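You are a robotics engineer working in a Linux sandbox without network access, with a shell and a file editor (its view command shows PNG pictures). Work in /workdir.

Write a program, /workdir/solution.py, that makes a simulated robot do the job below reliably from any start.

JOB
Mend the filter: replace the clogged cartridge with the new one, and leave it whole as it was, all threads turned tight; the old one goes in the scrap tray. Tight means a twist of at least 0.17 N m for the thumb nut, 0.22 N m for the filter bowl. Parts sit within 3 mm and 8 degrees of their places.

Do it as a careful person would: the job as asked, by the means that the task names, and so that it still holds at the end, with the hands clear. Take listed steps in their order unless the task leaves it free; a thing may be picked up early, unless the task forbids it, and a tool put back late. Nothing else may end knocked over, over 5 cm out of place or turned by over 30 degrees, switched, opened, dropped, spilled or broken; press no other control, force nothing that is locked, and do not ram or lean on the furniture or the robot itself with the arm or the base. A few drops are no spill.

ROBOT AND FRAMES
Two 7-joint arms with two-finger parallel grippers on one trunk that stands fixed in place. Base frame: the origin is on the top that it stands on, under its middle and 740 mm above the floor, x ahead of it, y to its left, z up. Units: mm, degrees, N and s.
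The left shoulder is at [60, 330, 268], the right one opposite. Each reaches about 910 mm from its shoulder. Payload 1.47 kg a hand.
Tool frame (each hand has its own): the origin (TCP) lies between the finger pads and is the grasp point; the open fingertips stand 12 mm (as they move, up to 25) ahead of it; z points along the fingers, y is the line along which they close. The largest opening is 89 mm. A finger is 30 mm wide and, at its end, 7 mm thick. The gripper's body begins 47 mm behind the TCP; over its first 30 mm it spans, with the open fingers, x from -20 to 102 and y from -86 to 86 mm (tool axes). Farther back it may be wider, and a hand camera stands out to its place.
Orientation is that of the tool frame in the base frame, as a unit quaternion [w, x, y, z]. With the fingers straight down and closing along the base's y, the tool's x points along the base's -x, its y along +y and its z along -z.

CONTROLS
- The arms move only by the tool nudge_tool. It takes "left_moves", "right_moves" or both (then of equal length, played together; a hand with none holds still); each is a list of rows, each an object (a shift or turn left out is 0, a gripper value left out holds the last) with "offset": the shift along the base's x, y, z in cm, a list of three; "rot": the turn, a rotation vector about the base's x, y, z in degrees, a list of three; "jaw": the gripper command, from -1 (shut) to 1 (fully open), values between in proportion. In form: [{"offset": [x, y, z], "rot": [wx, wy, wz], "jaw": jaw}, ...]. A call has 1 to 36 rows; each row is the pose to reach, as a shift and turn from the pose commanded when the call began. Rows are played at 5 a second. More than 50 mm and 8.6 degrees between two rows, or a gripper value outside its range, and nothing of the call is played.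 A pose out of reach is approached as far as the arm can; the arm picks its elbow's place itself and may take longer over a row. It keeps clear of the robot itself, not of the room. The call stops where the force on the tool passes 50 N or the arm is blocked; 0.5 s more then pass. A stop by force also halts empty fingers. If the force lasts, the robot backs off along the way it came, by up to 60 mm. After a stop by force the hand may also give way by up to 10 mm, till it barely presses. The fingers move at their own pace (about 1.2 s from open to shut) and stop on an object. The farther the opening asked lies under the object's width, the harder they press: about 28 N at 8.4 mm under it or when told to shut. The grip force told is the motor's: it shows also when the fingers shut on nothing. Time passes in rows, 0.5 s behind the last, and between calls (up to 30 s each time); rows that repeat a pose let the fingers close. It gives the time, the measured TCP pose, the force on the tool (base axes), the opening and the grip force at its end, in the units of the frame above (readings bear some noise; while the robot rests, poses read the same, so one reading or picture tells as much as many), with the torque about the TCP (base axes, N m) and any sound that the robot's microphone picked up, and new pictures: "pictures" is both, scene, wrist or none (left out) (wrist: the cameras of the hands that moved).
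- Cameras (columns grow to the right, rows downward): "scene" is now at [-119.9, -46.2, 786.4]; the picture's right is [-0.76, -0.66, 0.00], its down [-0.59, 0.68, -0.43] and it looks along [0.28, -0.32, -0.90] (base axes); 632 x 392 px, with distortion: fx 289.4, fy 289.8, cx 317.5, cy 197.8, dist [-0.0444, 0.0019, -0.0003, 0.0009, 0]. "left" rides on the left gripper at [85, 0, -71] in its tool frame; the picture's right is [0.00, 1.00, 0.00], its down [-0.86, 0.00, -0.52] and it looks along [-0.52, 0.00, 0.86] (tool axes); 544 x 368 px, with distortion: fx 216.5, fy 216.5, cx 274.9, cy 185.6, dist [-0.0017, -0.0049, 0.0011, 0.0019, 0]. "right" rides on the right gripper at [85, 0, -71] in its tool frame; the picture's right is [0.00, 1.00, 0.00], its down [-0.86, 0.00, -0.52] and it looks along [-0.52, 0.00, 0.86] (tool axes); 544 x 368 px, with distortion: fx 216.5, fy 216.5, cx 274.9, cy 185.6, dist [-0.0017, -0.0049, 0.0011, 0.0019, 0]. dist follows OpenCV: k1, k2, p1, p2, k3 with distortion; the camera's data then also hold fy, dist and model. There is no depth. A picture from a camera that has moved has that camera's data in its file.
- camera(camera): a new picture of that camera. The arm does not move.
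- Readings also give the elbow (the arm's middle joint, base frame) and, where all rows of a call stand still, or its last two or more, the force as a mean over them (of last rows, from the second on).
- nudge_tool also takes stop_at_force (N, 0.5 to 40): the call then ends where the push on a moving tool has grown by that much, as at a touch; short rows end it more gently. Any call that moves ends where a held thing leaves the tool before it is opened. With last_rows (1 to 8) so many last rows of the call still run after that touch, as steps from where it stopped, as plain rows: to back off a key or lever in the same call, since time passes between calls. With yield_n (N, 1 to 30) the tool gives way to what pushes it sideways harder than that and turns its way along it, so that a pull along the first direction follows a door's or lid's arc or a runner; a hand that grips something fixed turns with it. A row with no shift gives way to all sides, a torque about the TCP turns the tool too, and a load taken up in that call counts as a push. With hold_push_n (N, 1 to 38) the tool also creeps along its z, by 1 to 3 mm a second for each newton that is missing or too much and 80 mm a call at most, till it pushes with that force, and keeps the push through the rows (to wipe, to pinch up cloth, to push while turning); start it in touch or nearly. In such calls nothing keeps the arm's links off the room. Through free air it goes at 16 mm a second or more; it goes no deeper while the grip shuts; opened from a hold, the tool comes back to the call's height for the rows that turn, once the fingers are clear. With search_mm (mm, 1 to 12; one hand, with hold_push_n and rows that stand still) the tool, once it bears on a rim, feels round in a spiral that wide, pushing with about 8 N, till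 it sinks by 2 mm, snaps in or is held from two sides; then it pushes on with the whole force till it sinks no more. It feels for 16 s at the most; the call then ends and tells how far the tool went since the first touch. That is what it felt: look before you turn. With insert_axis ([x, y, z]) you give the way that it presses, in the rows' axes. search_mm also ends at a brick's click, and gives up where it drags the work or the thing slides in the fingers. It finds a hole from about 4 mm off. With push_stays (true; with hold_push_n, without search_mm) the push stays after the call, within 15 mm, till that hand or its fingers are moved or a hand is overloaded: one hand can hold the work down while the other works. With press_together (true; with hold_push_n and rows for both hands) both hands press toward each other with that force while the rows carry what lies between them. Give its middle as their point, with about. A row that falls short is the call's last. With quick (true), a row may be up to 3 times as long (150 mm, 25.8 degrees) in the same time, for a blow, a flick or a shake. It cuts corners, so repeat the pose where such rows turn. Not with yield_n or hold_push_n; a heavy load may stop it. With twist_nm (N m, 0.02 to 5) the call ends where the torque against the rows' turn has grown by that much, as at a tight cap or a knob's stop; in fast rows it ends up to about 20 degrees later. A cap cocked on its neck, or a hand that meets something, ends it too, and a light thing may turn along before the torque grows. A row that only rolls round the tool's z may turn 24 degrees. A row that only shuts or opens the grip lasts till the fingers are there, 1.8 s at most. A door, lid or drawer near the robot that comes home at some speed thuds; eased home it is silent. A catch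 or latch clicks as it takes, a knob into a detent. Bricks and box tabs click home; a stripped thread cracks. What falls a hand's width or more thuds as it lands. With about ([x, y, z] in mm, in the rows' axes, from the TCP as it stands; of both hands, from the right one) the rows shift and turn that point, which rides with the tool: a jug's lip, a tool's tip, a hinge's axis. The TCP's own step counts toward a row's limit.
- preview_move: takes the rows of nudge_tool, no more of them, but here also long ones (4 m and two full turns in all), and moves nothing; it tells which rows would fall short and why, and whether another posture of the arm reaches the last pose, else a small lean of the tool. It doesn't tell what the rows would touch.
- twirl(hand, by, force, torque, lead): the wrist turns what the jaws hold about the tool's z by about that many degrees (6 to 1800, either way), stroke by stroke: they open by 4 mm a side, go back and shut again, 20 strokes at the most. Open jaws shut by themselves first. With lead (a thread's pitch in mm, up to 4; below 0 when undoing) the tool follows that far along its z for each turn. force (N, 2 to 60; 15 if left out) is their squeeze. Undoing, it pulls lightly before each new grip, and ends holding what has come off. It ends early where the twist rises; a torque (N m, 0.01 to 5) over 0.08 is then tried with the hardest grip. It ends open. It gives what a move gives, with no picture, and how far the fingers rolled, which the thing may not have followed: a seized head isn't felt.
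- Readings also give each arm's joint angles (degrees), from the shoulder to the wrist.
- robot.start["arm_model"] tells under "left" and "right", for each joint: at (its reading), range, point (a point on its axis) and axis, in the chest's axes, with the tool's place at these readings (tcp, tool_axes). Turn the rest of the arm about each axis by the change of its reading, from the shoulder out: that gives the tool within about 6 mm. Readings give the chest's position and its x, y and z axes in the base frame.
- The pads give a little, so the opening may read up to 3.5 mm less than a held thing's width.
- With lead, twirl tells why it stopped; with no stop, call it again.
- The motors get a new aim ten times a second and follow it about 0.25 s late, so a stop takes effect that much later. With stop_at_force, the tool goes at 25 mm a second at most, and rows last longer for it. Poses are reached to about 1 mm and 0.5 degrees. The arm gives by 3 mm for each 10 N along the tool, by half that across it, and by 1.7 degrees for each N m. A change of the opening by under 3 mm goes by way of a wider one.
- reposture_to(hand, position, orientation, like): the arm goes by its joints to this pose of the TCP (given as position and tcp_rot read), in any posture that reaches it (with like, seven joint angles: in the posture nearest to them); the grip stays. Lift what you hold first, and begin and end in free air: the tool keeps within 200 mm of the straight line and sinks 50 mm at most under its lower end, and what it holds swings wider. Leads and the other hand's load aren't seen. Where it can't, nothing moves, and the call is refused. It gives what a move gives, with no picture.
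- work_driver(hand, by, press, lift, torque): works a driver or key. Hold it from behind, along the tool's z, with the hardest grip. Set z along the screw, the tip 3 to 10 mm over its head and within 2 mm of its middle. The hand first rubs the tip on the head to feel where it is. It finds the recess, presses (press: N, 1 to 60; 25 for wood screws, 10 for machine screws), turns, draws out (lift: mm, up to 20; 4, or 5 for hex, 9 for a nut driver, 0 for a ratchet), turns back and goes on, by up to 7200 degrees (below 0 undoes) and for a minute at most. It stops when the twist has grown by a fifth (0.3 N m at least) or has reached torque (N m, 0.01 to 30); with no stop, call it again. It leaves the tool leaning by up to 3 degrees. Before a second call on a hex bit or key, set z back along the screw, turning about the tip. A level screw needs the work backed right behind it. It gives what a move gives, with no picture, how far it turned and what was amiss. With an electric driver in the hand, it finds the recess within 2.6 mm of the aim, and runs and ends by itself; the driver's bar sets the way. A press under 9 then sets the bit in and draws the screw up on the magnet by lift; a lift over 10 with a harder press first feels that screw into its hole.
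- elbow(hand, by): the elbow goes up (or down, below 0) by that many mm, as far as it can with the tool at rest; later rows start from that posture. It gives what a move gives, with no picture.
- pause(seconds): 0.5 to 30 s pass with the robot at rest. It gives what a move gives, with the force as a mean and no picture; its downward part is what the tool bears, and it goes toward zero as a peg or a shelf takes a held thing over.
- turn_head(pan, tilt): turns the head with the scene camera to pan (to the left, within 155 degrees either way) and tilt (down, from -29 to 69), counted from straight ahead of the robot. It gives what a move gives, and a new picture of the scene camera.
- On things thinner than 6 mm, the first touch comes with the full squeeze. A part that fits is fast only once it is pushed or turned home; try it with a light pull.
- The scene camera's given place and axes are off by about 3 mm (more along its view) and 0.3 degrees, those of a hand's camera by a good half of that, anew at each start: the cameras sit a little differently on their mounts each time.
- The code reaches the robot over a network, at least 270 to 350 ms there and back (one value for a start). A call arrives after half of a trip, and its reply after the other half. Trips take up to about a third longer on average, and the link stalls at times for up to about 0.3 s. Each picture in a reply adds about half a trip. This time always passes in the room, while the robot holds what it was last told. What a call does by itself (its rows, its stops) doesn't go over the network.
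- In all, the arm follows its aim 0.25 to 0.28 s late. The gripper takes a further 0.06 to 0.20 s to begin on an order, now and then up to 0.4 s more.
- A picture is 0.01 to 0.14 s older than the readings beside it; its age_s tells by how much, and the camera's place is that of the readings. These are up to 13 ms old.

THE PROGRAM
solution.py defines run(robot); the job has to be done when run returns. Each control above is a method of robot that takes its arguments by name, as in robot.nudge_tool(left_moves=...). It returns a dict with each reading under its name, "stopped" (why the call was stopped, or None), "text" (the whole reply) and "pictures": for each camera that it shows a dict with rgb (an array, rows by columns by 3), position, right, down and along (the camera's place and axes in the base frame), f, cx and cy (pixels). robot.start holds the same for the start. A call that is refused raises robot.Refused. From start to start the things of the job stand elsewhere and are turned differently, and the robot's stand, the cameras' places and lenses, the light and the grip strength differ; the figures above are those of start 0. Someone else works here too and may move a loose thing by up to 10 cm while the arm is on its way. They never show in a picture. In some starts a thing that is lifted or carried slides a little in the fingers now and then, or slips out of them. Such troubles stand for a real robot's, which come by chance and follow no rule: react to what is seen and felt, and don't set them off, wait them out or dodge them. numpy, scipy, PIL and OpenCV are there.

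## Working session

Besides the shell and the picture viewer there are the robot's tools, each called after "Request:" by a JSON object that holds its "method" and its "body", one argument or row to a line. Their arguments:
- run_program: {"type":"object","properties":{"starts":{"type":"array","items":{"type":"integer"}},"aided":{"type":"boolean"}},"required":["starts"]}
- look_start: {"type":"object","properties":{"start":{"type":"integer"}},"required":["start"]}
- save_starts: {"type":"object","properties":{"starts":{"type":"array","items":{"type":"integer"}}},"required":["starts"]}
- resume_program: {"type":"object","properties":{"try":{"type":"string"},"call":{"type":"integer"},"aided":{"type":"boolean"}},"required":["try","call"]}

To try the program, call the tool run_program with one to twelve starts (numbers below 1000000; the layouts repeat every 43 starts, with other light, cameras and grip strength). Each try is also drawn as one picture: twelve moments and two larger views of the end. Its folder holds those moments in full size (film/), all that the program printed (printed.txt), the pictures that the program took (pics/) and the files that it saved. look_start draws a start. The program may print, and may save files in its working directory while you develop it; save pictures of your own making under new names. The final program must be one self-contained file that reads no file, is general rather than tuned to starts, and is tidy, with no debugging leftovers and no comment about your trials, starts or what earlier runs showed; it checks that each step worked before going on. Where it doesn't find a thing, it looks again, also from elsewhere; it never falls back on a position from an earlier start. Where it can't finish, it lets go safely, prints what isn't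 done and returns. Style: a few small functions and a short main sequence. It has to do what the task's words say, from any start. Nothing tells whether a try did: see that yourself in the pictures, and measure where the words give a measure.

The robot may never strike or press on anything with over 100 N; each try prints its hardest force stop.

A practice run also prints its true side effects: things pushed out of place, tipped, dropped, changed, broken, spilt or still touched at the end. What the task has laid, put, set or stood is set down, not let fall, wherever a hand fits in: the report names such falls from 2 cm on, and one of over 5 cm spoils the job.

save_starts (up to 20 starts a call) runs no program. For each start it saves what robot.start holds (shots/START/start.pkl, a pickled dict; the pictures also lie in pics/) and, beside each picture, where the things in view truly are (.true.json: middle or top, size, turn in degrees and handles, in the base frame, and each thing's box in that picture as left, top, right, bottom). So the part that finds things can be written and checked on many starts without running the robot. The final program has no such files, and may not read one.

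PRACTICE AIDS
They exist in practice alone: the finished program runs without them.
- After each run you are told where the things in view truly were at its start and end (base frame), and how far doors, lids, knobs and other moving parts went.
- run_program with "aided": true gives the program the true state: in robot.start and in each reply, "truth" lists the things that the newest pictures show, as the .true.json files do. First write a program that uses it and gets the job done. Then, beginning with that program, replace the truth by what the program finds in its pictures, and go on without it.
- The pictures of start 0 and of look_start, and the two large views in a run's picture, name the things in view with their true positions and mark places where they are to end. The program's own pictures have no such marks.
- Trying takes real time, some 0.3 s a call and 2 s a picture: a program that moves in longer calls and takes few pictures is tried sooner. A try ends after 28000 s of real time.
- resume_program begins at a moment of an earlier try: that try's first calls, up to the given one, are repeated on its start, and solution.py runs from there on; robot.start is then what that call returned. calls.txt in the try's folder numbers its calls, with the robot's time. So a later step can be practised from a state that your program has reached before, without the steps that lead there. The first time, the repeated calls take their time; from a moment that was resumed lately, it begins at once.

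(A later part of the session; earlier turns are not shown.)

```bash
cd /workdir; cp dev/final_v2.py solution.py; grep -n "TROUBLE\|CRASH\|^seen\|^fetch\|^spot\|in hand\|^top" runs/044_start129/log.txt | cut -c1-150 | head -70
```

```text
16:seen thumb nut 0.74 [-133.1 -213.8    6.5]  [74. 62.] err [-0.1  2.2] tilt 180 
17:fetch thumb nut left 28.3 45 [ 54.5  64.   87.4  91.8 -64.1  86.8   5. ]
22:seen thumb nut 0.62 [-132.4 -214.     6.5]   err [0.6 2. ] tilt 180 
33:   in hand thumb nut [-0.   0.4 -0.8] tilt 180
43:   in hand thumb nut [-0.1 -0.2 -4.1] tilt 180
46:   in hand thumb nut [-0.1  0.1 -4.1] tilt 180
49:   in hand thumb nut [-0.4 -0.1 -3.3] tilt 180
52:spot thumb nut [-140. -200.    0.] 40 33 1
62:   in hand thumb nut [-0.8 -0.3 -3.9] tilt 180
66:seen thumb nut 0.70 [-141.6 -199.4    6.5]   err [-0.6  1.6] tilt 180 
73:seen thumb nut 0.75 [-141.4 -198.1    6.5]   err [-0.4  2.9] tilt 180 
81:   in hand thumb nut [ 1.7 -0.2  3.9] tilt 180
82:spot thumb nut [170.  40.   0.] 33 -1 5
102:   in hand thumb nut [1.6 0.1 3.5] tilt 100
106:seen thumb nut 0.36 [171.2  33.5   6.5]   err [ 1.2 -0.5] tilt 90 BAD
107:TROUBLE the thumb nut is not where it was
121:seen thumb nut 0.45 [170.   34.4  12.5] lying [37. 45.] err [0.  0.4] tilt 90 
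122:fetch thumb nut left 28.8 0 [-34.1  11.2  95.3 128.4   5.3  80.3  30. ]
130:seen thumb nut 0.73 [169.4  37.2  12.5] lying  err [-0.6  3.2] tilt 90 
137:   in hand thumb nut [7.4 0.1 0.9] tilt 90
138:spot thumb nut [-140. -200.    0.] 39 23 1
158:   in hand thumb nut [ 6.2 -0.4  0.8] tilt 142
162:seen thumb nut 0.70 [-136.2 -200.6    6.5]   err [-0.2  1.4] tilt 180 
163:fetch thumb nut left 28.4 45 [ 53.2  59.1  84.5  95.3 -59.4  82.5 -75. ]
169:seen thumb nut 0.59 [-136.5 -200.6    6.5]   err [-0.5  1.4] tilt 180 
180:   in hand thumb nut [0.7 0.5 1.2] tilt 180
188:   in hand thumb nut [ 1.1 -0.3  0.6] tilt 179
191:   in hand thumb nut [0.9 0.3 0.2] tilt 179
194:   in hand thumb nut [ 0.9  0.9 -0.1] tilt 180
197:   in hand thumb nut [ 0.3 -0.2  0. ] tilt 180
200:spot thumb nut [-140. -200.    0.] 40 32 1
211:   in hand thumb nut [0.8 0.1 0. ] tilt 179
215:seen thumb nut 0.71 [-141.9 -198.8    6.5]   err [-1.9  1.2] tilt 180 
223:seen thumb nut 0.75 [-141.2 -197.2    6.5]   err [-1.2  2.8] tilt 180 
228:TROUBLE the fingers missed the thumb nut
242:seen thumb nut 0.83 [ -83.8 -258.8    6.5]  [83. 67.] err [-0.8  2.2] tilt 180 
243:fetch thumb nut right 39.3 0 [162.2 -41.4  -6.  161.2  -4.6  80.1   0. ]
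254:seen thumb nut 0.58 [ -87.1 -260.6    6.5]   err [-4.1  0.4] tilt 180 
263:   in hand thumb nut [-3.6 -0.2  5.4] tilt 180
264:spot thumb nut [-140. -160.    0.] 30 29 2
277:   in hand thumb nut [-4.2  0.2  4.7] tilt 179
281:seen thumb nut 0.52 [-139.9 -161.     6.5]   err [-3.9 -1. ] tilt 179 
282:fetch thumb nut left 29.4 45 [ 49.7  76.3 100.6 103.1 -74.1  96.9  15. ]
295:seen thumb nut 0.69 [-134.9 -158.2    6.5]   err [1.1 1.8] tilt 179 
306:   in hand thumb nut [-0.3 -0.4 -0.5] tilt 180
319:   in hand thumb nut [-0.6 -0.  -0.6] tilt 180
322:   in hand thumb nut [-0.7  0.  -0.7] tilt 180
325:   in hand thumb nut [-0.6  0.3 -0.8] tilt 180
328:spot thumb nut [-140. -200.    0.] 40 33 1
339:   in hand thumb nut [-1.2  0.5 -0.8] tilt 180
343:seen thumb nut 0.70 [-141.6 -199.8    6.5]   err [-1.6  1.2] tilt 180 
350:seen thumb nut 0.74 [-140.8 -197.6    6.5]   err [-0.8  3.4] tilt 180 
358:   in hand thumb nut [2.4 0.3 3.3] tilt 180
359:spot thumb nut [170. -10.   0.] 23 -1 5
377:   in hand thumb nut [ 2.5 -0.3  3.3] tilt 100
381:seen thumb nut 0.40 [174.4 -12.1   6.5]   err [ 1.4 -0.1] tilt 90 BAD
382:TROUBLE the thumb nut is not where it was
395:seen thumb nut 0.44 [172.5 -10.   12.5] lying [37. 44.] err [-0.5  2. ] tilt 90 
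396:fetch thumb nut left 23.5 0 [ 75.6   7.4 -14.1 118.4  15.1  84.2  20. ]
400:seen thumb nut 0.71 [171.5  -8.6  12.5] lying  err [-1.5  3.4] tilt 90 
407:   in hand thumb nut [ 6.  -0.1  0.2] tilt 90
408:spot thumb nut [-140. -200.    0.] 38 23 1
429:   in hand thumb nut [ 6.3  0.4 -1.2] tilt 144
433:seen thumb nut 0.70 [-140.  -198.4    6.5]   err [0.  0.6] tilt 180 
434:fetch thumb nut left 24.3 45 [ 53.6  57.8  83.5  95.7 -58.2  81.5 -75. ]
440:seen thumb nut 0.59 [-140.6 -197.5    6.5]   err [-0.6  1.5] tilt 180 
451:   in hand thumb nut [-0.7 -0.4 -0.6] tilt 180
459:   in hand thumb nut [-0.4 -0.3 -0.2] tilt 180
462:   in hand thumb nut [-0.   0.2 -0.8] tilt 180
465:   in hand thumb nut [-0.4 -0.6 -0.9] tilt 180
```

```bash
cd /workdir; ls; ls src dev; wc -l src/*; cmp solution.py dev/final_v2.py && echo same
```

```text
dev
ov.py
ov0.png
ov1.png
ov2.png
ov3.png
ov4.png
pics
runs
shots
solution.py
src
src_bak1
src_bak2
src_bak3
src_bak4
src_bak5
start0
v.png
dev:
arm.py
build.sh
bx.sh
carry.py
carry2.py
col.py
crop1.py
crops.py
ctx.sh
ds.py
e1.py
e2.py
e3.py
e4.py
e5.py
e6.py
e7.py
e8.py
e9.py
evA.py
evB.py
evK.py
evK2.py
evN.py
evN2.py
evS.py
evT.py
fake.py
final.py
final_v1.py
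final_v2.py
ft.py
ft2.py
ft3.py
ft4.py
ft5.py
g1.py
g2.py
index.pkl
kin.py
log.py
ly.py
per.py
pk.py
rear.py
rig0.py
sheet.py
showA.py
slips.py
sumB.py
t1.py
t2.py
t3.py
top.py
util.py
wb.py
x1.py
x2.py
x3.py
x4.py
x5.py
x6.py
x7.py
x8.py
x9.py

src:
1_body.py
2_arm.py
3_see.py
4_things.py
5_job.py
  148 src/1_body.py
  271 src/2_arm.py
  135 src/3_see.py
   87 src/4_things.py
  633 src/5_job.py
 1274 total
same
```

```bash
cd /workdir; cat src/4*.py
```

```text
# ---------------------------------------------------------------- the things
# Each thing's frame has its origin in the middle of its foot. Its looks are a list of (weight, colour, points);
# pictures that agree with them by less than its `likeness` do not show it.
LEVEL = np.eye(3)
ROD = 157  # the height of the filter's rod
BASE_PLATE = (55, 105, 5)  # how far the grey plate under the filter reaches from its axis
TRAY_INSIDE = (50, 65, 30)  # how far the inside of the tray reaches from the middle of its floor


@dataclass(frozen=True, eq=False)
class Part:
    name: str
    width: float
    height: float
    seat: float  # the height of its foot in the whole filter
    reach: float  # how far below its top the fingertips go
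    lean: float  # how far a hand that stands it on the table can lean
    likeness: float
    body: list  # its looks from any side
    top: list  # what else shows when it stands
    pitch: float = 0
    turns: float = 0
    twists: tuple = ()  # N m to tighten it with: the aim, then less in case that the fingers slip

    @property
    def looks(self):
        return self.body + self.top

    @property
    def balls(self):
        r = self.width / 2
        return balls_of([(UP * min(r / 2, self.height / 2), UP * max(self.height - r / 2, self.height / 2), 1.1 * r)])

    @property
    def hold(self):
        """The height of the TCP over its foot when it is held from straight above."""
        return self.height - self.reach + tip_length(self.width)

    @property
    def over(self):
        """The height of the TCP at which it clears the filter's rod, even if it has slid down to the fingertips."""
        return ROD + 8 + self.height + tip_length(self.width)


def edge(weight, colour, width, low, high, inside=3):
    """Looks: a colour is there inside a cylinder's outline, and not outside."""
    return [(weight, colour, outline(width, low, high, -inside)), (-weight, colour, outline(width, low, high, 4))]


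def solid(colour, width, height):
    return edge(0.65, colour, width, 0, height) + edge(-0.35, "ground", width, 0, height)


BOWL = Part("filter bowl", width=57, height=118, seat=50, reach=44, lean=85, likeness=0.27,
            body=edge(0.8, "blue", 57, 0, 13, 2) + edge(-0.4, "ground", 55, 13, 118)
            + [(-0.3, "blue", rings([12], [45]))],
            top=[(0.8, "blue", rings([28], [3, 6, 9])), (-0.8, "blue", rings([16, 38], [5]))],
            pitch=3, turns=3, twists=(0.4, 0.3))
NUT = Part("thumb nut", width=25, height=13, seat=143, reach=11, lean=20, likeness=0.41,
           body=solid("black", 25, 13), top=[(0.1, "black", rings([9], [13]))], pitch=1, turns=6, twists=(0.3, 0.24))
PLATE = Part("seal plate", width=37, height=11, seat=132, reach=9, lean=20, likeness=0.42,
             body=solid("red", 37, 11), top=[(0.1, "red", rings([14], [11]))])
OLD = Part("clogged cartridge", width=40, height=70, seat=62, reach=38, lean=70, likeness=0.3,
           body=solid("brown", 40, 70), top=[])
NEW = Part("new cartridge", width=40, height=70, seat=62, reach=38, lean=70, likeness=0.48, body=solid("grey", 40, 70),
           top=[(0.6, "white", rings([11, 18], [70])), (-0.3, "white", rings([3], [70])),
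                (-0.3, "white", rings([24], [70]))])
PARTS = BOWL, NUT, PLATE, OLD, NEW

Fixture = namedtuple("Fixture", "name looks likeness balls")
FILTER = Fixture("filter", [(0.6, "blue", rings([27], [36, 44, 52])), (-0.4, "blue", rings([42], [44])),
                            (0.6, "red", rings([15, 17], [135, 142])), (-0.5, "red", rings([27], [137])),
                            (-0.3, "green", rings([20], [20, 80, 110]))], 0.33,
                 balls_of([((0, 0, 15), (0, 0, 45), 33), ((0, -62, 20), (0, 62, 20), 16),
                           ((0, 0, 60), (0, 0, 152), 6)]))
TRAY = Fixture("scrap tray", [(1, "yellow", np.vstack([frame(50, 65, 4), frame(56, 71, 37)])),
                              (-1, "yellow", frame(70, 85, 38))], 0.45,
               np.vstack([np.c_[frame(57, 72, z), np.full(32, 9)] for z in (12, 31)]))
CARD_POINTS = np.vstack([lattice(np.linspace(-190, 190, 11), [y], [z]) for y, z in (
    (-78, 12), (-56, 50), (-34, 88), (-11, 126), (11, 164), (33, 202), (52, 243),
    (0, 5), (75, 10), (70, 70), (62, 150))])
CARD = Fixture("leaflet", [(0.5, "cream", CARD_POINTS[::2]), (-1, "green", CARD_POINTS[::2]),
                           (0.7, "green", frame(232, 118, 0))], 0.4,
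               np.vstack([np.c_[CARD_POINTS, np.full(len(CARD_POINTS), 30)],
                          balls_of([((-190, 55, 262), (190, 55, 262), 36)])]))
```

```bash
cd /workdir; cat src/5*.py; cat dev/x9.py
```

```text
# ---------------------------------------------------------------- knowing where things are
RISE = 135  # the hand and what it holds travel this high, over everything that is loose
TABLE = lattice(np.arange(-350, 651, 10), np.arange(-750, 751, 10))
LYING = turn("z", np.arange(0, 360, 30)) @ turn("y", 90)
LOOKOUTS = [[(360, -400, 0), (360, -130, 0)], [(220, -60, 90), (200, -560, -90), (-60, -180, 180)]]  # x, y, yaw


class Scene:
    """The newest readings, both arms, and the pose of each thing that is on the table or in the filter."""

    def __init__(self, robot):
        self.readings = dict(robot.start)
        self.arms = {hand: Arm(robot, hand, self) for hand in OTHER}
        self.things, self.obstacles, self.lost = {}, {}, {}
        self.floor = 285  # nothing on the table is higher
        self.rear = WORK_X[0]
        self.free = None  # for each point of TABLE, how far the table is bare around it
        self.worker = None  # the arm that works on the filter
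        self.attempt = 0  # how often the present step has gone wrong

    axis = property(lambda self: self.place(FILTER))

    def place(self, thing):
        return self.things[thing.name][0]

    def put(self, thing, place, R=LEVEL):
        self.things[thing.name] = place, R
        self.obstacles[thing.name] = moved(thing.balls, place, R)

    def put_in_filter(self, part):
        self.put(part, self.axis + UP * part.seat)

    def in_filter(self, part):
        return part.name in self.things and self.place(part)[2] > 40

    def forget(self, thing):
        self.things.pop(thing.name, None)
        self.obstacles.pop(thing.name, None)

    def lose(self, thing, arm):
        """Note that the thing has to be looked for, first of all near this hand."""
        self.forget(thing)
        self.lost[thing.name] = thing, arm, arm.position * [1, 1, 0]

    def keep_farther(self):
        """From now on leave more room around whatever is high enough for an arm to lean on."""
        for balls in self.obstacles.values():
            balls[balls[:, 2] > 200, 3] += 6

    def view(self, arm):
        view, own = View(arm.call("camera", camera=arm.name)["pictures"][arm.name]), arm.balls()
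        return view.past(own, 3).past(np.vstack([own[:LINK_END[0]], FEET, MAST_BALLS, arm.other.balls()]), 12)

    def with_parts(self, thing):
        """The thing's name, and for the filter also the names of the parts in it."""
        return [thing.name] + [part.name for part in PARTS if thing is FILTER and self.in_filter(part)]

    def past_things(self, views, but=()):
        """The views without what the things (but those named) cover."""
        covers = np.vstack([NO_BALLS, *(balls for name, balls in self.obstacles.items() if name not in but)])
        return [view.past(covers, 8) for view in views]


def look_around(scene, first=()):
    """Take pictures from ever more stands (arm, position, yaws); after each round give all pictures so far."""
    rounds = [[(arm, np.array([x, y, 450]) * MIRROR[hand], [yaw * MIRROR[hand][1]])
               for hand, arm in scene.arms.items() for x, y, yaw in stands] for stands in LOOKOUTS]
    views = []
    for stands in [first] + rounds:
        for arm, p, yaws in stands:
            plan = arm.plan([(p, downward(yaw)) for yaw in yaws], opening=OPEN)
            if plan.clear > 10:
                arm.grip(OPEN)
                with contextlib.suppress(Trouble):  # a picture from part of the way is of use too
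                    arm.hover(plan)
                views.append(scene.view(arm))
        if views:
            yield views


def table_points(scene):
    """The points of TABLE on which something may stand."""
    bare = TABLE[scene.free > 30]
    if not len(bare):
        raise Trouble("the table is not in sight")
    within = ((TABLE >= bare.min(axis=0) - 40) & (TABLE <= bare.max(axis=0) + 40)).all(axis=1)
    return TABLE[within & (gaps(np.c_[TABLE, 0 * scene.free][:, None], FEET) > 10)]


def map_table(scene, views):
    """Note where the table is bare, and where the leaflet stands."""
    green = np.max([view.sample("green", TABLE)[0] for view in views], axis=0).reshape(101, 151) > 0.7
    green = cv2.morphologyEx(np.uint8(green), cv2.MORPH_OPEN, np.ones((3, 3)))
    scene.free = 10 * cv2.distanceTransform(np.pad(green, 1), cv2.DIST_L2, 5)[1:-1, 1:-1].ravel()
    points = table_points(scene)
    score, place, R = fit(views, CARD.looks, points[(points % 30 == 0).all(axis=1)],
                          turn("z", np.r_[45:136:15, 225:316:15]), 30, 15)
    score, place, R = LOG.seen(CARD, score, place, R)
    if score > CARD.likeness:
        scene.put(CARD, place, R)


def fit_lying(views, part, middles, rotations, step):
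    """Like `fit`, for a part that lies with its middle over one of these places."""
    return fit(views, part.body, middles * [1, 1, 0] + UP * part.width / 2, rotations, step, 30, UP * part.height / 2)


def find(scene, views, thing, may_lie=False):
    """Note where on the table the pictures show the thing; tell whether they do."""
    points, views = table_points(scene), scene.past_things(views, scene.with_parts(thing))
    fits = [fit(views, thing.looks, points + shift, [LEVEL], 5) for shift in lattice((0, 5), (0, 5))]
    if may_lie:
        off_plate = (abs(points - scene.axis) > BASE_PLATE).any(axis=1)
        fits.append(fit_lying(views, thing, points[off_plate], LYING, 10))
    score, place, R = LOG.seen(thing, *max(fits, key=lambda found: found[0]), [f[0] for f in fits[3:]])
    if score > thing.likeness:
        scene.put(thing, place, R)
    return score > thing.likeness


def search(scene, thing, arm, near):
    """Look for a lost thing, first from three sides close by."""
    first = [(arm, near + UP * 260, range(yaw, yaw + 120, 30)) for yaw in (0, 120, 240)]
    if not any(find(scene, views, thing, isinstance(thing, Part)) for views in look_around(scene, first)):
        raise Trouble(f"the {thing.name} is nowhere to be seen")
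    del scene.lost[thing.name]
    if scene.place(thing)[0] < scene.rear + 100:  # where the table is bare there is no wall
        scene.rear = min(scene.rear, TABLE[scene.free > 30, 0].min())


def flat_or_on_edge(views, part, place, R):
    """Fit a low part anew both ways, since from afar they look much alike."""
    near = (place + R[:, 2] * part.height / 2) * [1, 1, 0] + 3 * lattice(range(-5, 6), range(-5, 6))
    flat = fit(views, part.body, near, [LEVEL], 3)
    rotations = LYING[:6] if R[2, 2] > 0.5 else turn("z", np.arange(-60, 91, 30)) @ R
    on_edge = fit_lying(views, part, near, rotations, 3)
    return on_edge if on_edge[0] > flat[0] + 0.07 * (R[2, 2] > 0.5) else flat


def look_at(scene, arm, thing):
    """Note where the thing is now; tell how far that is from where it was believed to be."""
    before, was = scene.things[thing.name]
    views = scene.past_things([scene.view(arm)], scene.with_parts(thing))
    around = 5 * lattice(range(-24, 25), range(-24, 25))
    if was[2, 2] > 0.5:
        score, place, R = fit(views, thing.looks, before + around, [was], 5)
    else:
        score, place, R = fit_lying(views, thing, before + was[:, 2] * thing.height / 2 + around, [was], 5)
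    if thing in (NUT, PLATE):
        score, place, R = flat_or_on_edge(views, thing, place, R)
    score, place, R = LOG.seen(thing, score, place, R)
    if score < thing.likeness:
        scene.lose(thing, arm)
        raise Trouble(f"the {thing.name} is not where it was")
    scene.put(thing, place, R)
    return np.linalg.norm(place - before) + 20 * np.linalg.norm(R[:, 2] - was[:, 2])


# ---------------------------------------------------------------- picking and setting down
def grasps(part, place, R=LEVEL, tilts=(0,)):
    """Tool poses that hold the part near its top, with the fingers closing on a level line."""
    tools = [(R @ downward(yaw) @ turn("y", tilt), 4 * (abs(tilt) > 60)) for yaw in range(0, 360, 20) for tilt in tilts]
    tips = place + R[:, 2] * (part.height - part.reach)
    return [(tips - (tip_length(part.width) - deeper) * tool[:, 2], tool) for tool, deeper in tools
            if abs(tool[2, 1]) < 0.1 and tool[2, 2] < 0]


def both_ends(part, place, R):
    """The two poses that a lying part may have, since its ends look alike."""
    return [(place, R), (place + R[:, 2] * part.height, R @ turn("y", 180))]


def grasp_plan(scene, arm, part, forearm):
    """The plainest way to take the part that has room: by this arm from straight above, else by either arm aslant."""
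    place, R = scene.things[part.name]
    ends, plans = [(place, R)], []
    if R[2, 2] > 0.5:
        for sweep in (45, 0):
            plan = arm.plan(grasps(part, place), RISE, sweep, part.width + 20, [part.name], forearm)
            if plan.clear > 6:
                return plan
        choices = [[tilt for tilt in (-40, -20, 0, 20, 40) if abs(tilt) <= part.lean]]
    else:
        choices = [[tilt for tilt in (-45, 45, 58, 70, 85) if tilt <= max(part.lean, 58)], [70, 85]]
        if part is not BOWL:
            ends = both_ends(part, place, R)
    for tilts in choices:
        poses = [pose for end in ends for pose in grasps(part, *end, tilts)]
        plans += [each.plan(poses, RISE, 0, part.width + 20, [part.name]) for each in scene.arms.values()]
        if best_of(plans).clear > 6:
            break
    return best_of(plans)


def shut_on(scene, arm, part):
    arm.grip(0)
    if not arm.grips(part):
        scene.lose(part, arm)
        raise Trouble(f"the fingers missed the {part.name}")


def take_hold(scene, arm, part):
    """Note that the hand holds the part."""
    place, R = scene.things[part.name]
    arm.held, arm.load = part, moved(moved(part.balls, place - arm.position, R), STILL, arm.rotation.T)
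    across, _, along = R[:, 2] @ arm.rotation
    arm.tilt = np.degrees(np.arctan(-across / along))
    scene.forget(part)


def let_go(arm):
    arm.grip(arm.held.width + 16)
    arm.held, arm.load = None, NO_BALLS


def pick(scene, part, plan):
    """Lift the part if it is where it is believed to be; tell whether it was. Two crossed grips centre it."""
    arm, (believed, believed_R) = plan.arm, scene.things[part.name]
    arm.grip(part.width + 20)
    arm.hover(plan)
    if look_at(scene, arm, part) > 12:
        return False
    place, R = scene.things[part.name]
    p, R = place + R @ believed_R.T @ (plan.p - believed), R @ believed_R.T @ plan.R
    arm.move(p + UP * RISE, R)
    arm.move(p + UP * 8, R, step=5, stop_at_force=4)
    if arm.slide(p, R, step=2, stop_at_force=4):
        p = arm.position + UP * 2
        arm.move(p)
    if plan.sweep:
        arm.roll(-45)
        shut_on(scene, arm, part)
        arm.roll(90, opening=part.width + 14)
        arm.move(p, downward(arm.yaw))
    shut_on(scene, arm, part)
    take_hold(scene, arm, part)
    arm.move(p + UP * RISE, step=10)
    LOG.peek(arm)
    return True


def free_spot(scene, arm, taker, forearm):
    """A plan to stand the held part on the table, away from its edges and from all else, where `taker` can get it."""
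    part, spots, free = arm.held, TABLE[scene.free >= 40], scene.free[scene.free >= 40]
    tall = np.vstack([MAST_BALLS, *scene.obstacles.values(), *(each.balls(PARK)[:6] for each in scene.arms.values())])
    tall = tall[tall[:, 2] < 400]
    room = (np.linalg.norm(spots[:, None, :2] - tall[:, :2], axis=2) - tall[:, 3]).min(axis=1)
    merit = np.minimum(free, 80) + 2 * np.minimum(room, 110) - 0.1 * np.linalg.norm(spots - scene.axis, axis=1)
    for user in {arm, taker}:
        merit -= 2 * (abs(user.span(spots) - EASY_SPAN) - 170).clip(0)
    merit[(room < part.width / 2 + 20) | (spots[:, 0] < WORK_X[0] + 60) | (spots[:, 0] > WORK_X[1] - 60)] = -np.inf
    best = -np.inf, None, None
    lean = max(part.lean, min(abs(arm.tilt) - 45, 60))  # a low part tips flat from 45 degrees
    for _ in range(12):
        if best[0] > EASY or merit.max() == -np.inf:
            break
        spot = spots[merit.argmax()]
        plan = arm.plan(grasps(part, spot, tilts=[np.clip(arm.tilt, -lean, lean)]), RISE, 0, part.width + 16)
        retake = taker.plan(grasps(part, spot), RISE, 45, part.width + 20, forearm=forearm)
        best = max(best, (min(plan.worth + abs(arm.tilt) / 3, retake.worth), plan, spot), key=lambda entry: entry[0])
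        merit[np.linalg.norm(spots - spot, axis=1) < 45] = -np.inf
    if best[1] is None:
        raise Trouble(f"there is no free spot for the {part.name}")
    LOG.say('spot', part.name, best[2], round(best[0]), round(best[1].clear), _)
    return best[1:]


def stand(scene, arm, p, R, place):
    """Bring the held part down from above till it stands, let go, rise and look at it."""
    part = arm.held
    arm.move(p + UP * RISE, R, step=10)
    touched = arm.slide(p + UP * 16, step=4, stop_at_force=3) or arm.slide(p - UP * 12, step=0.9, stop_at_force=3)
    arm.check_hold()
    if not touched or arm.position[2] > p[2] + max(part.reach, 15) + 3:
        raise Trouble(f"the {part.name} did not come to stand")
    LOG.peek(arm)
    let_go(arm)
    scene.put(part, place)
    arm.move(p + UP * RISE)
    look_at(scene, arm, part)


def set_aside(scene, arm, taker, forearm=0):
    """Stand the held part on a spot of the table that a fresh picture shows to be bare."""
    for _ in range(4):
        plan, spot = free_spot(scene, arm, taker, forearm)
        around = np.linalg.norm(TABLE - spot, axis=1) < 50
        before, scene.free[around] = scene.free[around], 0
        arm.hover(plan)
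        view, = scene.past_things([scene.view(arm)], [part.name for part in PARTS])
        green, seen = view.sample("green", spot[None], rings([8, 20, 32], [0]))
        LOG.say('bare', round(green.sum(), 1), seen.sum())
        if green.sum() >= 0.7 * seen.sum():
            break
    stand(scene, arm, plan.p, plan.R, spot)
    scene.free[around] = before


def fetch(scene, arm, part, forearm=0):
    """Get the part into this hand, upright and held from straight above; if need be by way of a better spot."""
    for attempt in range(6):
        if scene.in_filter(part):
            plan = filter_plan(scene, arm, part, forearm)
            if plan.worth < EASY or scene.attempt > 1:
                plan = filter_plan(scene, scene.worker, part)
            take_off(scene, part, plan)
        else:
            plan = grasp_plan(scene, arm, part, forearm)
            LOG.say('fetch', part.name, plan.arm.name, round(plan.clear, 1), plan.sweep, plan.q)
            if not pick(scene, part, plan):
                continue
        if plan.arm is arm and abs(arm.tilt) < 5 and (abs(arm.joints[4] - forearm) < 100 or attempt > 1):
            return
        set_aside(scene, plan.arm, arm, forearm)
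    raise Trouble(f"the {part.name} could not be picked up")


def pick_aslant(scene, arm, part, tilts):
    for _ in range(3):
        poses = grasps(part, *scene.things[part.name], tilts)
        if pick(scene, part, arm.plan(poses, RISE, 0, part.width + 20, [part.name])):
            return
    raise Trouble(f"the {part.name} could not be picked up")


def turn_over(scene, arm):
    """Put the held low part down, then tip it onto its edge, and from there onto its other face."""
    part = arm.held
    set_aside(scene, arm, arm)
    pick_aslant(scene, arm, part, [-part.lean])
    arm.tilt += 180
    set_aside(scene, arm, arm)
    place, R = scene.things[part.name]
    if R[2, 2] < 0.5:
        scene.put(part, *max(both_ends(part, place, R), key=lambda end: end[1][:, 2] @ arm.rotation[:, 2]))
        pick_aslant(scene, arm, part, [70, 85])
        set_aside(scene, arm, arm)


# ---------------------------------------------------------------- work on the filter
def filter_plan(scene, arm, part, forearm=None):
    """A plan to hold the part in the filter, with as much room to turn it as can be had."""
    poses, rise = grasps(part, scene.axis + UP * part.seat), part.over - part.seat - part.hold
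    plans = [arm.plan(poses, rise, sweep, part.width + 14, scene.with_parts(FILTER), forearm)
             for sweep in ((75, 60, 45, 30) if part.pitch else (0,))]
    LOG.say('over', part.name, arm.name, [round(float(p.clear), 1) for p in plans])
    return max(plans, key=lambda plan: min(plan.clear, 2) + 0.1 * plan.sweep)


def to_axis(scene, plan, z, side=0, **options):
    """Move the hand onto the filter's axis, rolled by `side` from the middle of its sweep, or as far as it goes."""
    arm, yaw = plan.arm, yaw_of(plan.R) + side
    if abs(wrapped(yaw - arm.yaw)) > 3:
        arm.roll(wrapped(yaw - arm.yaw))
    short = wrapped(yaw - arm.yaw)
    if abs(short) > 3:
        arm.roll(-10 * np.sign(short))
    arm.move(scene.axis + UP * z, downward(arm.yaw), **options)


def held_fast(arm):
    """Pull lightly: does a thread hold the part?"""
    return bool(arm.slide(arm.position + UP * 9, step=2, stop_at_force=8))


def unscrew(scene, part, plan):
    """Undo the part in strokes till it comes up with the hand."""
    arm, stroke, turns = plan.arm, 2 * plan.sweep, 0
    for _ in range(int((part.turns + 3) * 360 / stroke)):
        to_axis(scene, plan, part.seat + part.hold + part.pitch * min(turns, part.turns), -plan.sweep)
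        shut_on(scene, arm, part)
        before = arm.yaw
        by = wrapped(yaw_of(plan.R) + plan.sweep - before)
        stopped = arm.roll(by, part.pitch * by / 360 + 0.5)
        if stopped:
            raise Trouble(f"the {part.name} does not turn ({stopped})")
        turns += wrapped(arm.yaw - before) / 360
        if not held_fast(arm):
            return
        arm.roll(wrapped(before - arm.yaw), opening=part.width + 14)
    raise Trouble(f"the {part.name} does not come off")


def take_off(scene, part, plan):
    """Take the part off the filter and lift it clear of the rod."""
    arm = plan.arm
    arm.grip(part.width + 14)
    arm.hover(plan)
    to_axis(scene, plan, part.over)
    to_axis(scene, plan, part.seat + part.hold, step=5, stop_at_force=5)
    if part.pitch:
        unscrew(scene, part, plan)
    else:
        shut_on(scene, arm, part)
    scene.put(part, arm.position - UP * part.hold)
    take_hold(scene, arm, part)
    arm.move(scene.axis + UP * part.over, step=5, stop_at_force=15)
    LOG.peek(arm)


def lower_onto(scene, part, plan):
    """Lower the held part onto its seat, or onto the start of its thread, feeling for the way where it bears early."""
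    arm, z = plan.arm, part.seat + part.pitch * part.turns + part.hold
    to_axis(scene, plan, part.over, plan.sweep, step=10)
    LOG.peek(arm)
    for _ in range(4):
        aim = arm.position * [1, 1, 0] + UP * z
        if arm.position[2] < z + 35 or not arm.slide(aim + UP * 18, step=4, stop_at_force=3):
            arm.slide(aim - UP * 8, step=1, stop_at_force=3)
        arm.check_hold()
        LOG.peek(arm)
        before = arm.position[2]
        if before > z + 1.5:
            arm.nudge([(STILL, STILL, None)] * 4, hold_push_n=8, search_mm=6)
            arm.check_hold()
            LOG.peek(arm)
        if arm.position[2] < z + 1.5 or before - 1 < arm.position[2] < z + 8:  # it may have slid in the fingers
            return
    raise Trouble(f"the {part.name} does not go onto the filter")


def start_thread(scene, part, plan):
    """Turn the held part about the filter's axis under a light push; its thread must then hold it."""
    arm = plan.arm
    arm.roll(-2 * plan.sweep, rate=8, hold_push_n=4, twist_nm=0.15,
             about=((scene.axis - arm.position) * [1, 1, 0]).tolist())
    LOG.peek(arm)
    sunk = arm.position[2] < part.seat + part.hold + 3
    if held_fast(arm):
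        return
    if sunk and part is NUT:  # upside down, it slides over the thread
        arm.move(scene.axis + UP * part.over, step=5, stop_at_force=15)
        turn_over(scene, arm)
    raise Trouble(f"the thread of the {part.name} did not take")


def tighten(scene, part, plan):
    """Screw the part down in strokes. Where the twist rises, turn it tight, then test that it bears that twist."""
    arm, stroke, turns = plan.arm, 2 * plan.sweep, part.turns

    def set_fingers(side):
        arm.grip(part.width + 14)
        to_axis(scene, plan, part.seat + part.hold + part.pitch * max(turns, 0), side)

    def bears(twist):
        set_fingers(25)
        reply = arm.call("twirl", hand=arm.name, by=40, force=30, torque=twist, lead=part.pitch)
        LOG.peek(arm)
        return "torque" in (reply["stopped"] or "")

    for _ in range(int((part.turns + 3) * 360 / stroke)):
        turns -= stroke / 360
        set_fingers(plan.sweep)
        shut_on(scene, arm, part)
        if "torque" in (arm.roll(-stroke, -part.pitch * stroke / 360, 18, twist_nm=0.09) or ""):
            bears(part.twists[0])
            if any(map(bears, part.twists)):
                return arm.grip(part.width + 14)
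    raise Trouble(f"the {part.name} does not get tight")


def check_seat(scene, part, plan):
    """Feel with the fingertips, on both sides of the rod, whether the part's top is where it belongs."""
    arm, opening = plan.arm, 12
    z = part.seat + part.height + tip_length(opening)
    to_axis(scene, plan, ROD + 53, step=5, stop_at_force=8)
    arm.grip(opening)
    arm.slide(scene.axis + UP * (z - 8), step=1.5, stop_at_force=3)
    off = arm.position[2] - z
    LOG.say('top', part.name, round(off, 1))
    to_axis(scene, plan, ROD + 53)
    if abs(off) > 2.5:
        raise Trouble(f"the {part.name} sits {off:.0f} mm off its seat")


# ---------------------------------------------------------------- the steps of the job
def survey(scene, _):
    """Find the filter, the tray and the new cartridge, and choose the arm that reaches the filter with more ease."""
    for views in look_around(scene):
        map_table(scene, views)
        if all([find(scene, views, thing) for thing in (FILTER, TRAY, NEW)]):
            break
    else:
        raise Trouble("the filter, the tray and the new cartridge are not all in sight")
    for part in (OLD, PLATE, NUT, BOWL):
        scene.put_in_filter(part)
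    scene.floor = RISE
    scene.worker = min(scene.arms.values(), key=lambda arm: abs(arm.span(scene.axis) - EASY_SPAN))


def feel_axis(scene, part):
    """Fingers that shut on the bowl draw the hand onto the filter's axis, along the line on which they close."""
    arm, plan = scene.worker, filter_plan(scene, scene.worker, part)
    arm.grip(part.width + 24)
    arm.hover(plan)
    to_axis(scene, plan, 225, step=5, stop_at_force=5)
    look_at(scene, arm, FILTER)
    to_axis(scene, plan, 210)
    to_axis(scene, plan, part.seat + part.hold, step=5, stop_at_force=5)
    for side in (1, -1, 1, -1):
        to_axis(scene, plan, part.seat + part.hold, side * min(plan.sweep, 45))
        arm.grip(0)
        if not arm.grips(part):
            raise Trouble(f"the fingers do not find the {part.name}")
        across = arm.rotation[:, 1] * [1, 1, 0]
        scene.put(FILTER, scene.axis + across * ((arm.position - scene.axis) @ across))
        LOG.say('axis', scene.axis)
        arm.grip(part.width + 14)
    to_axis(scene, plan, part.over)


def remove(scene, part):
    """Take the part off the filter and stand it on the table."""
    if scene.in_filter(part):
        take_off(scene, part, filter_plan(scene, scene.worker, part))
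        set_aside(scene, scene.worker, scene.worker)


def tray_plan(scene, arm, part, forearm=None):
    """A plan to stand the part in the tray, as near its middle as the hand has room."""
    places, but = scene.place(TRAY) + lattice((-18, 0, 18), (-32, 0, 32), [4])[::2], [TRAY.name, part.name]
    plans = [arm.plan(grasps(part, place), RISE, 0, part.width + 16, but, forearm) for place in places]
    return max(plans, key=lambda plan: plan.worth + 10 * (plan is plans[2]))


def scrap_plan(scene, part):
    """The plan at the tray of an arm that can also take the part off the filter with ease, or else the best one."""
    plans = []
    for forearm, arm in itertools.product((0, 140, -140), (scene.worker, scene.worker.other)):
        plan = tray_plan(scene, arm, part, forearm)
        plans.append(plan)
        if plan.worth > EASY and abs(plan.q[4] - forearm) < 60 and scene.in_filter(part):
            off = filter_plan(scene, arm, part, plan.q[4])
            if off.worth > EASY and abs(off.q[4] - plan.q[4]) < 70:
                return plan
    return max(plans[:2], key=lambda plan: plan.worth + 15 * (plan.arm is scene.worker))


def scrap(scene, part):
    """Stand the part in the tray."""
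    plan = scrap_plan(scene, part)
    if plan.q is None:
        raise Trouble("the tray is out of reach")
    arm = plan.arm
    fetch(scene, arm, part, plan.q[4])
    for _ in range(3):
        plan, believed = tray_plan(scene, arm, part), scene.place(TRAY)
        arm.hover(plan)
        if look_at(scene, arm, TRAY) < 15:
            p = plan.p + scene.place(TRAY) - believed
            stand(scene, arm, p, plan.R, p - UP * part.hold)
            if (abs(scene.place(part) - scene.place(TRAY)) > TRAY_INSIDE).any():
                raise Trouble(f"the {part.name} is not in the tray")
            return
    raise Trouble("the tray is not where it was")


def put_on(scene, part):
    """Put the part in its place in the filter, and turn it tight if it has a thread."""
    fetch(scene, scene.worker, part)
    plan = filter_plan(scene, scene.worker, part)
    scene.worker.hover(plan)
    lower_onto(scene, part, plan)
    if part.pitch:
        start_thread(scene, part, plan)
    let_go(scene.worker)
    scene.put_in_filter(part)
    if part.pitch:
        tighten(scene, part, plan)
    check_seat(scene, part, plan)
    LOG.peek(scene.worker)


def retreat(scene, arm):
    """Get the hand up into free air, empty. A part that has slipped out over the rod is felt for there first."""
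    part, top = arm.held, arm.position * [1, 1, 0] + UP * (arm.held.over if arm.held else ROD + 48)
    on_axis = part and np.linalg.norm((top - scene.axis)[:2]) < 20
    if part and arm.grips(part):
        stuck = arm.position[2] < top[2] and arm.slide(top, step=5, stop_at_force=12)
        if arm.grips(part) and not (stuck and on_axis):
            return set_aside(scene, arm, scene.worker)
    if part:
        let_go(arm)
        if on_axis:
            scene.put_in_filter(part)
        else:
            scene.lose(part, arm)
    elif arm.read("grip_force") > 5:
        arm.grip(arm.opening + 14)
    if arm.position[2] < top[2]:
        arm.slide(top, step=5, stop_at_force=12)


def insist(scene, step, part):
    """Do a step; after a trouble free the hands, look for what is lost and try again. Tell whether it was done."""
    for scene.attempt in range(9):
        try:
            if scene.attempt:
                for arm in scene.arms.values():
                    retreat(scene, arm)
                for lost in list(scene.lost.values()):
                    search(scene, *lost)
            step(scene, part)
            return True
        except Trouble as trouble:
            LOG.note_trouble(f"Trouble: {trouble}.")
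            LOG.say('TROUBLE', trouble)
    return False


def withdraw(scene, _):
    """Leave both hands empty and well clear of the table."""
    for arm in scene.arms.values():
        retreat(scene, arm)
    for arm in sorted(scene.arms.values(), key=lambda arm: arm.position[2]):
        arm.park()


STEPS = [(survey, FILTER), (feel_axis, BOWL), (remove, BOWL), (remove, NUT), (remove, PLATE), (scrap, OLD),
         (put_on, NEW), (put_on, PLATE), (put_on, NUT), (put_on, BOWL)]


def run(robot):
    scene, undone = Scene(robot), []
    for step, thing in STEPS:
        blocked = any(name != OLD.name or scene.in_filter(OLD) for _, name in undone)
        if blocked or not insist(scene, step, thing):
            undone.append((step.__name__.replace("_", " "), thing.name))
            scene.lost.clear()
    insist(scene, withdraw, None)
    print("Not done: " + "; ".join(map(": ".join, undone)) if undone else "The filter is mended.")


def run(robot):
    scene = Scene(robot); arm = scene.worker = scene.arms['left']
    scene.put(FILTER, np.array([0., -170, 0])); scene.put(TRAY, np.array([0., -500, 0])); scene.put(BOWL, np.array([140., -140, 0]))
    scene.put(OLD, np.array([0., -500, 4])); scene.put_in_filter(NEW); scene.put_in_filter(PLATE); scene.floor = RISE
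    scene.free = np.where((TABLE[:, 0] < 180) & (TABLE[:, 0] > -330) & (TABLE[:, 1] < 400) & (abs(TABLE - scene.axis) > [90, 130, 5]).any(axis=1), 50., 0)
    scene.put(CARD, np.array([-235.3, 153.3, 0]), turn('z', 110)); scene.free[np.linalg.norm(TABLE - scene.place(CARD), axis=1) < 220] = 0
    scene.lose(NUT, arm)
    search(scene, *scene.lost[NUT.name])
    print(insist(scene, put_on, NUT))
```

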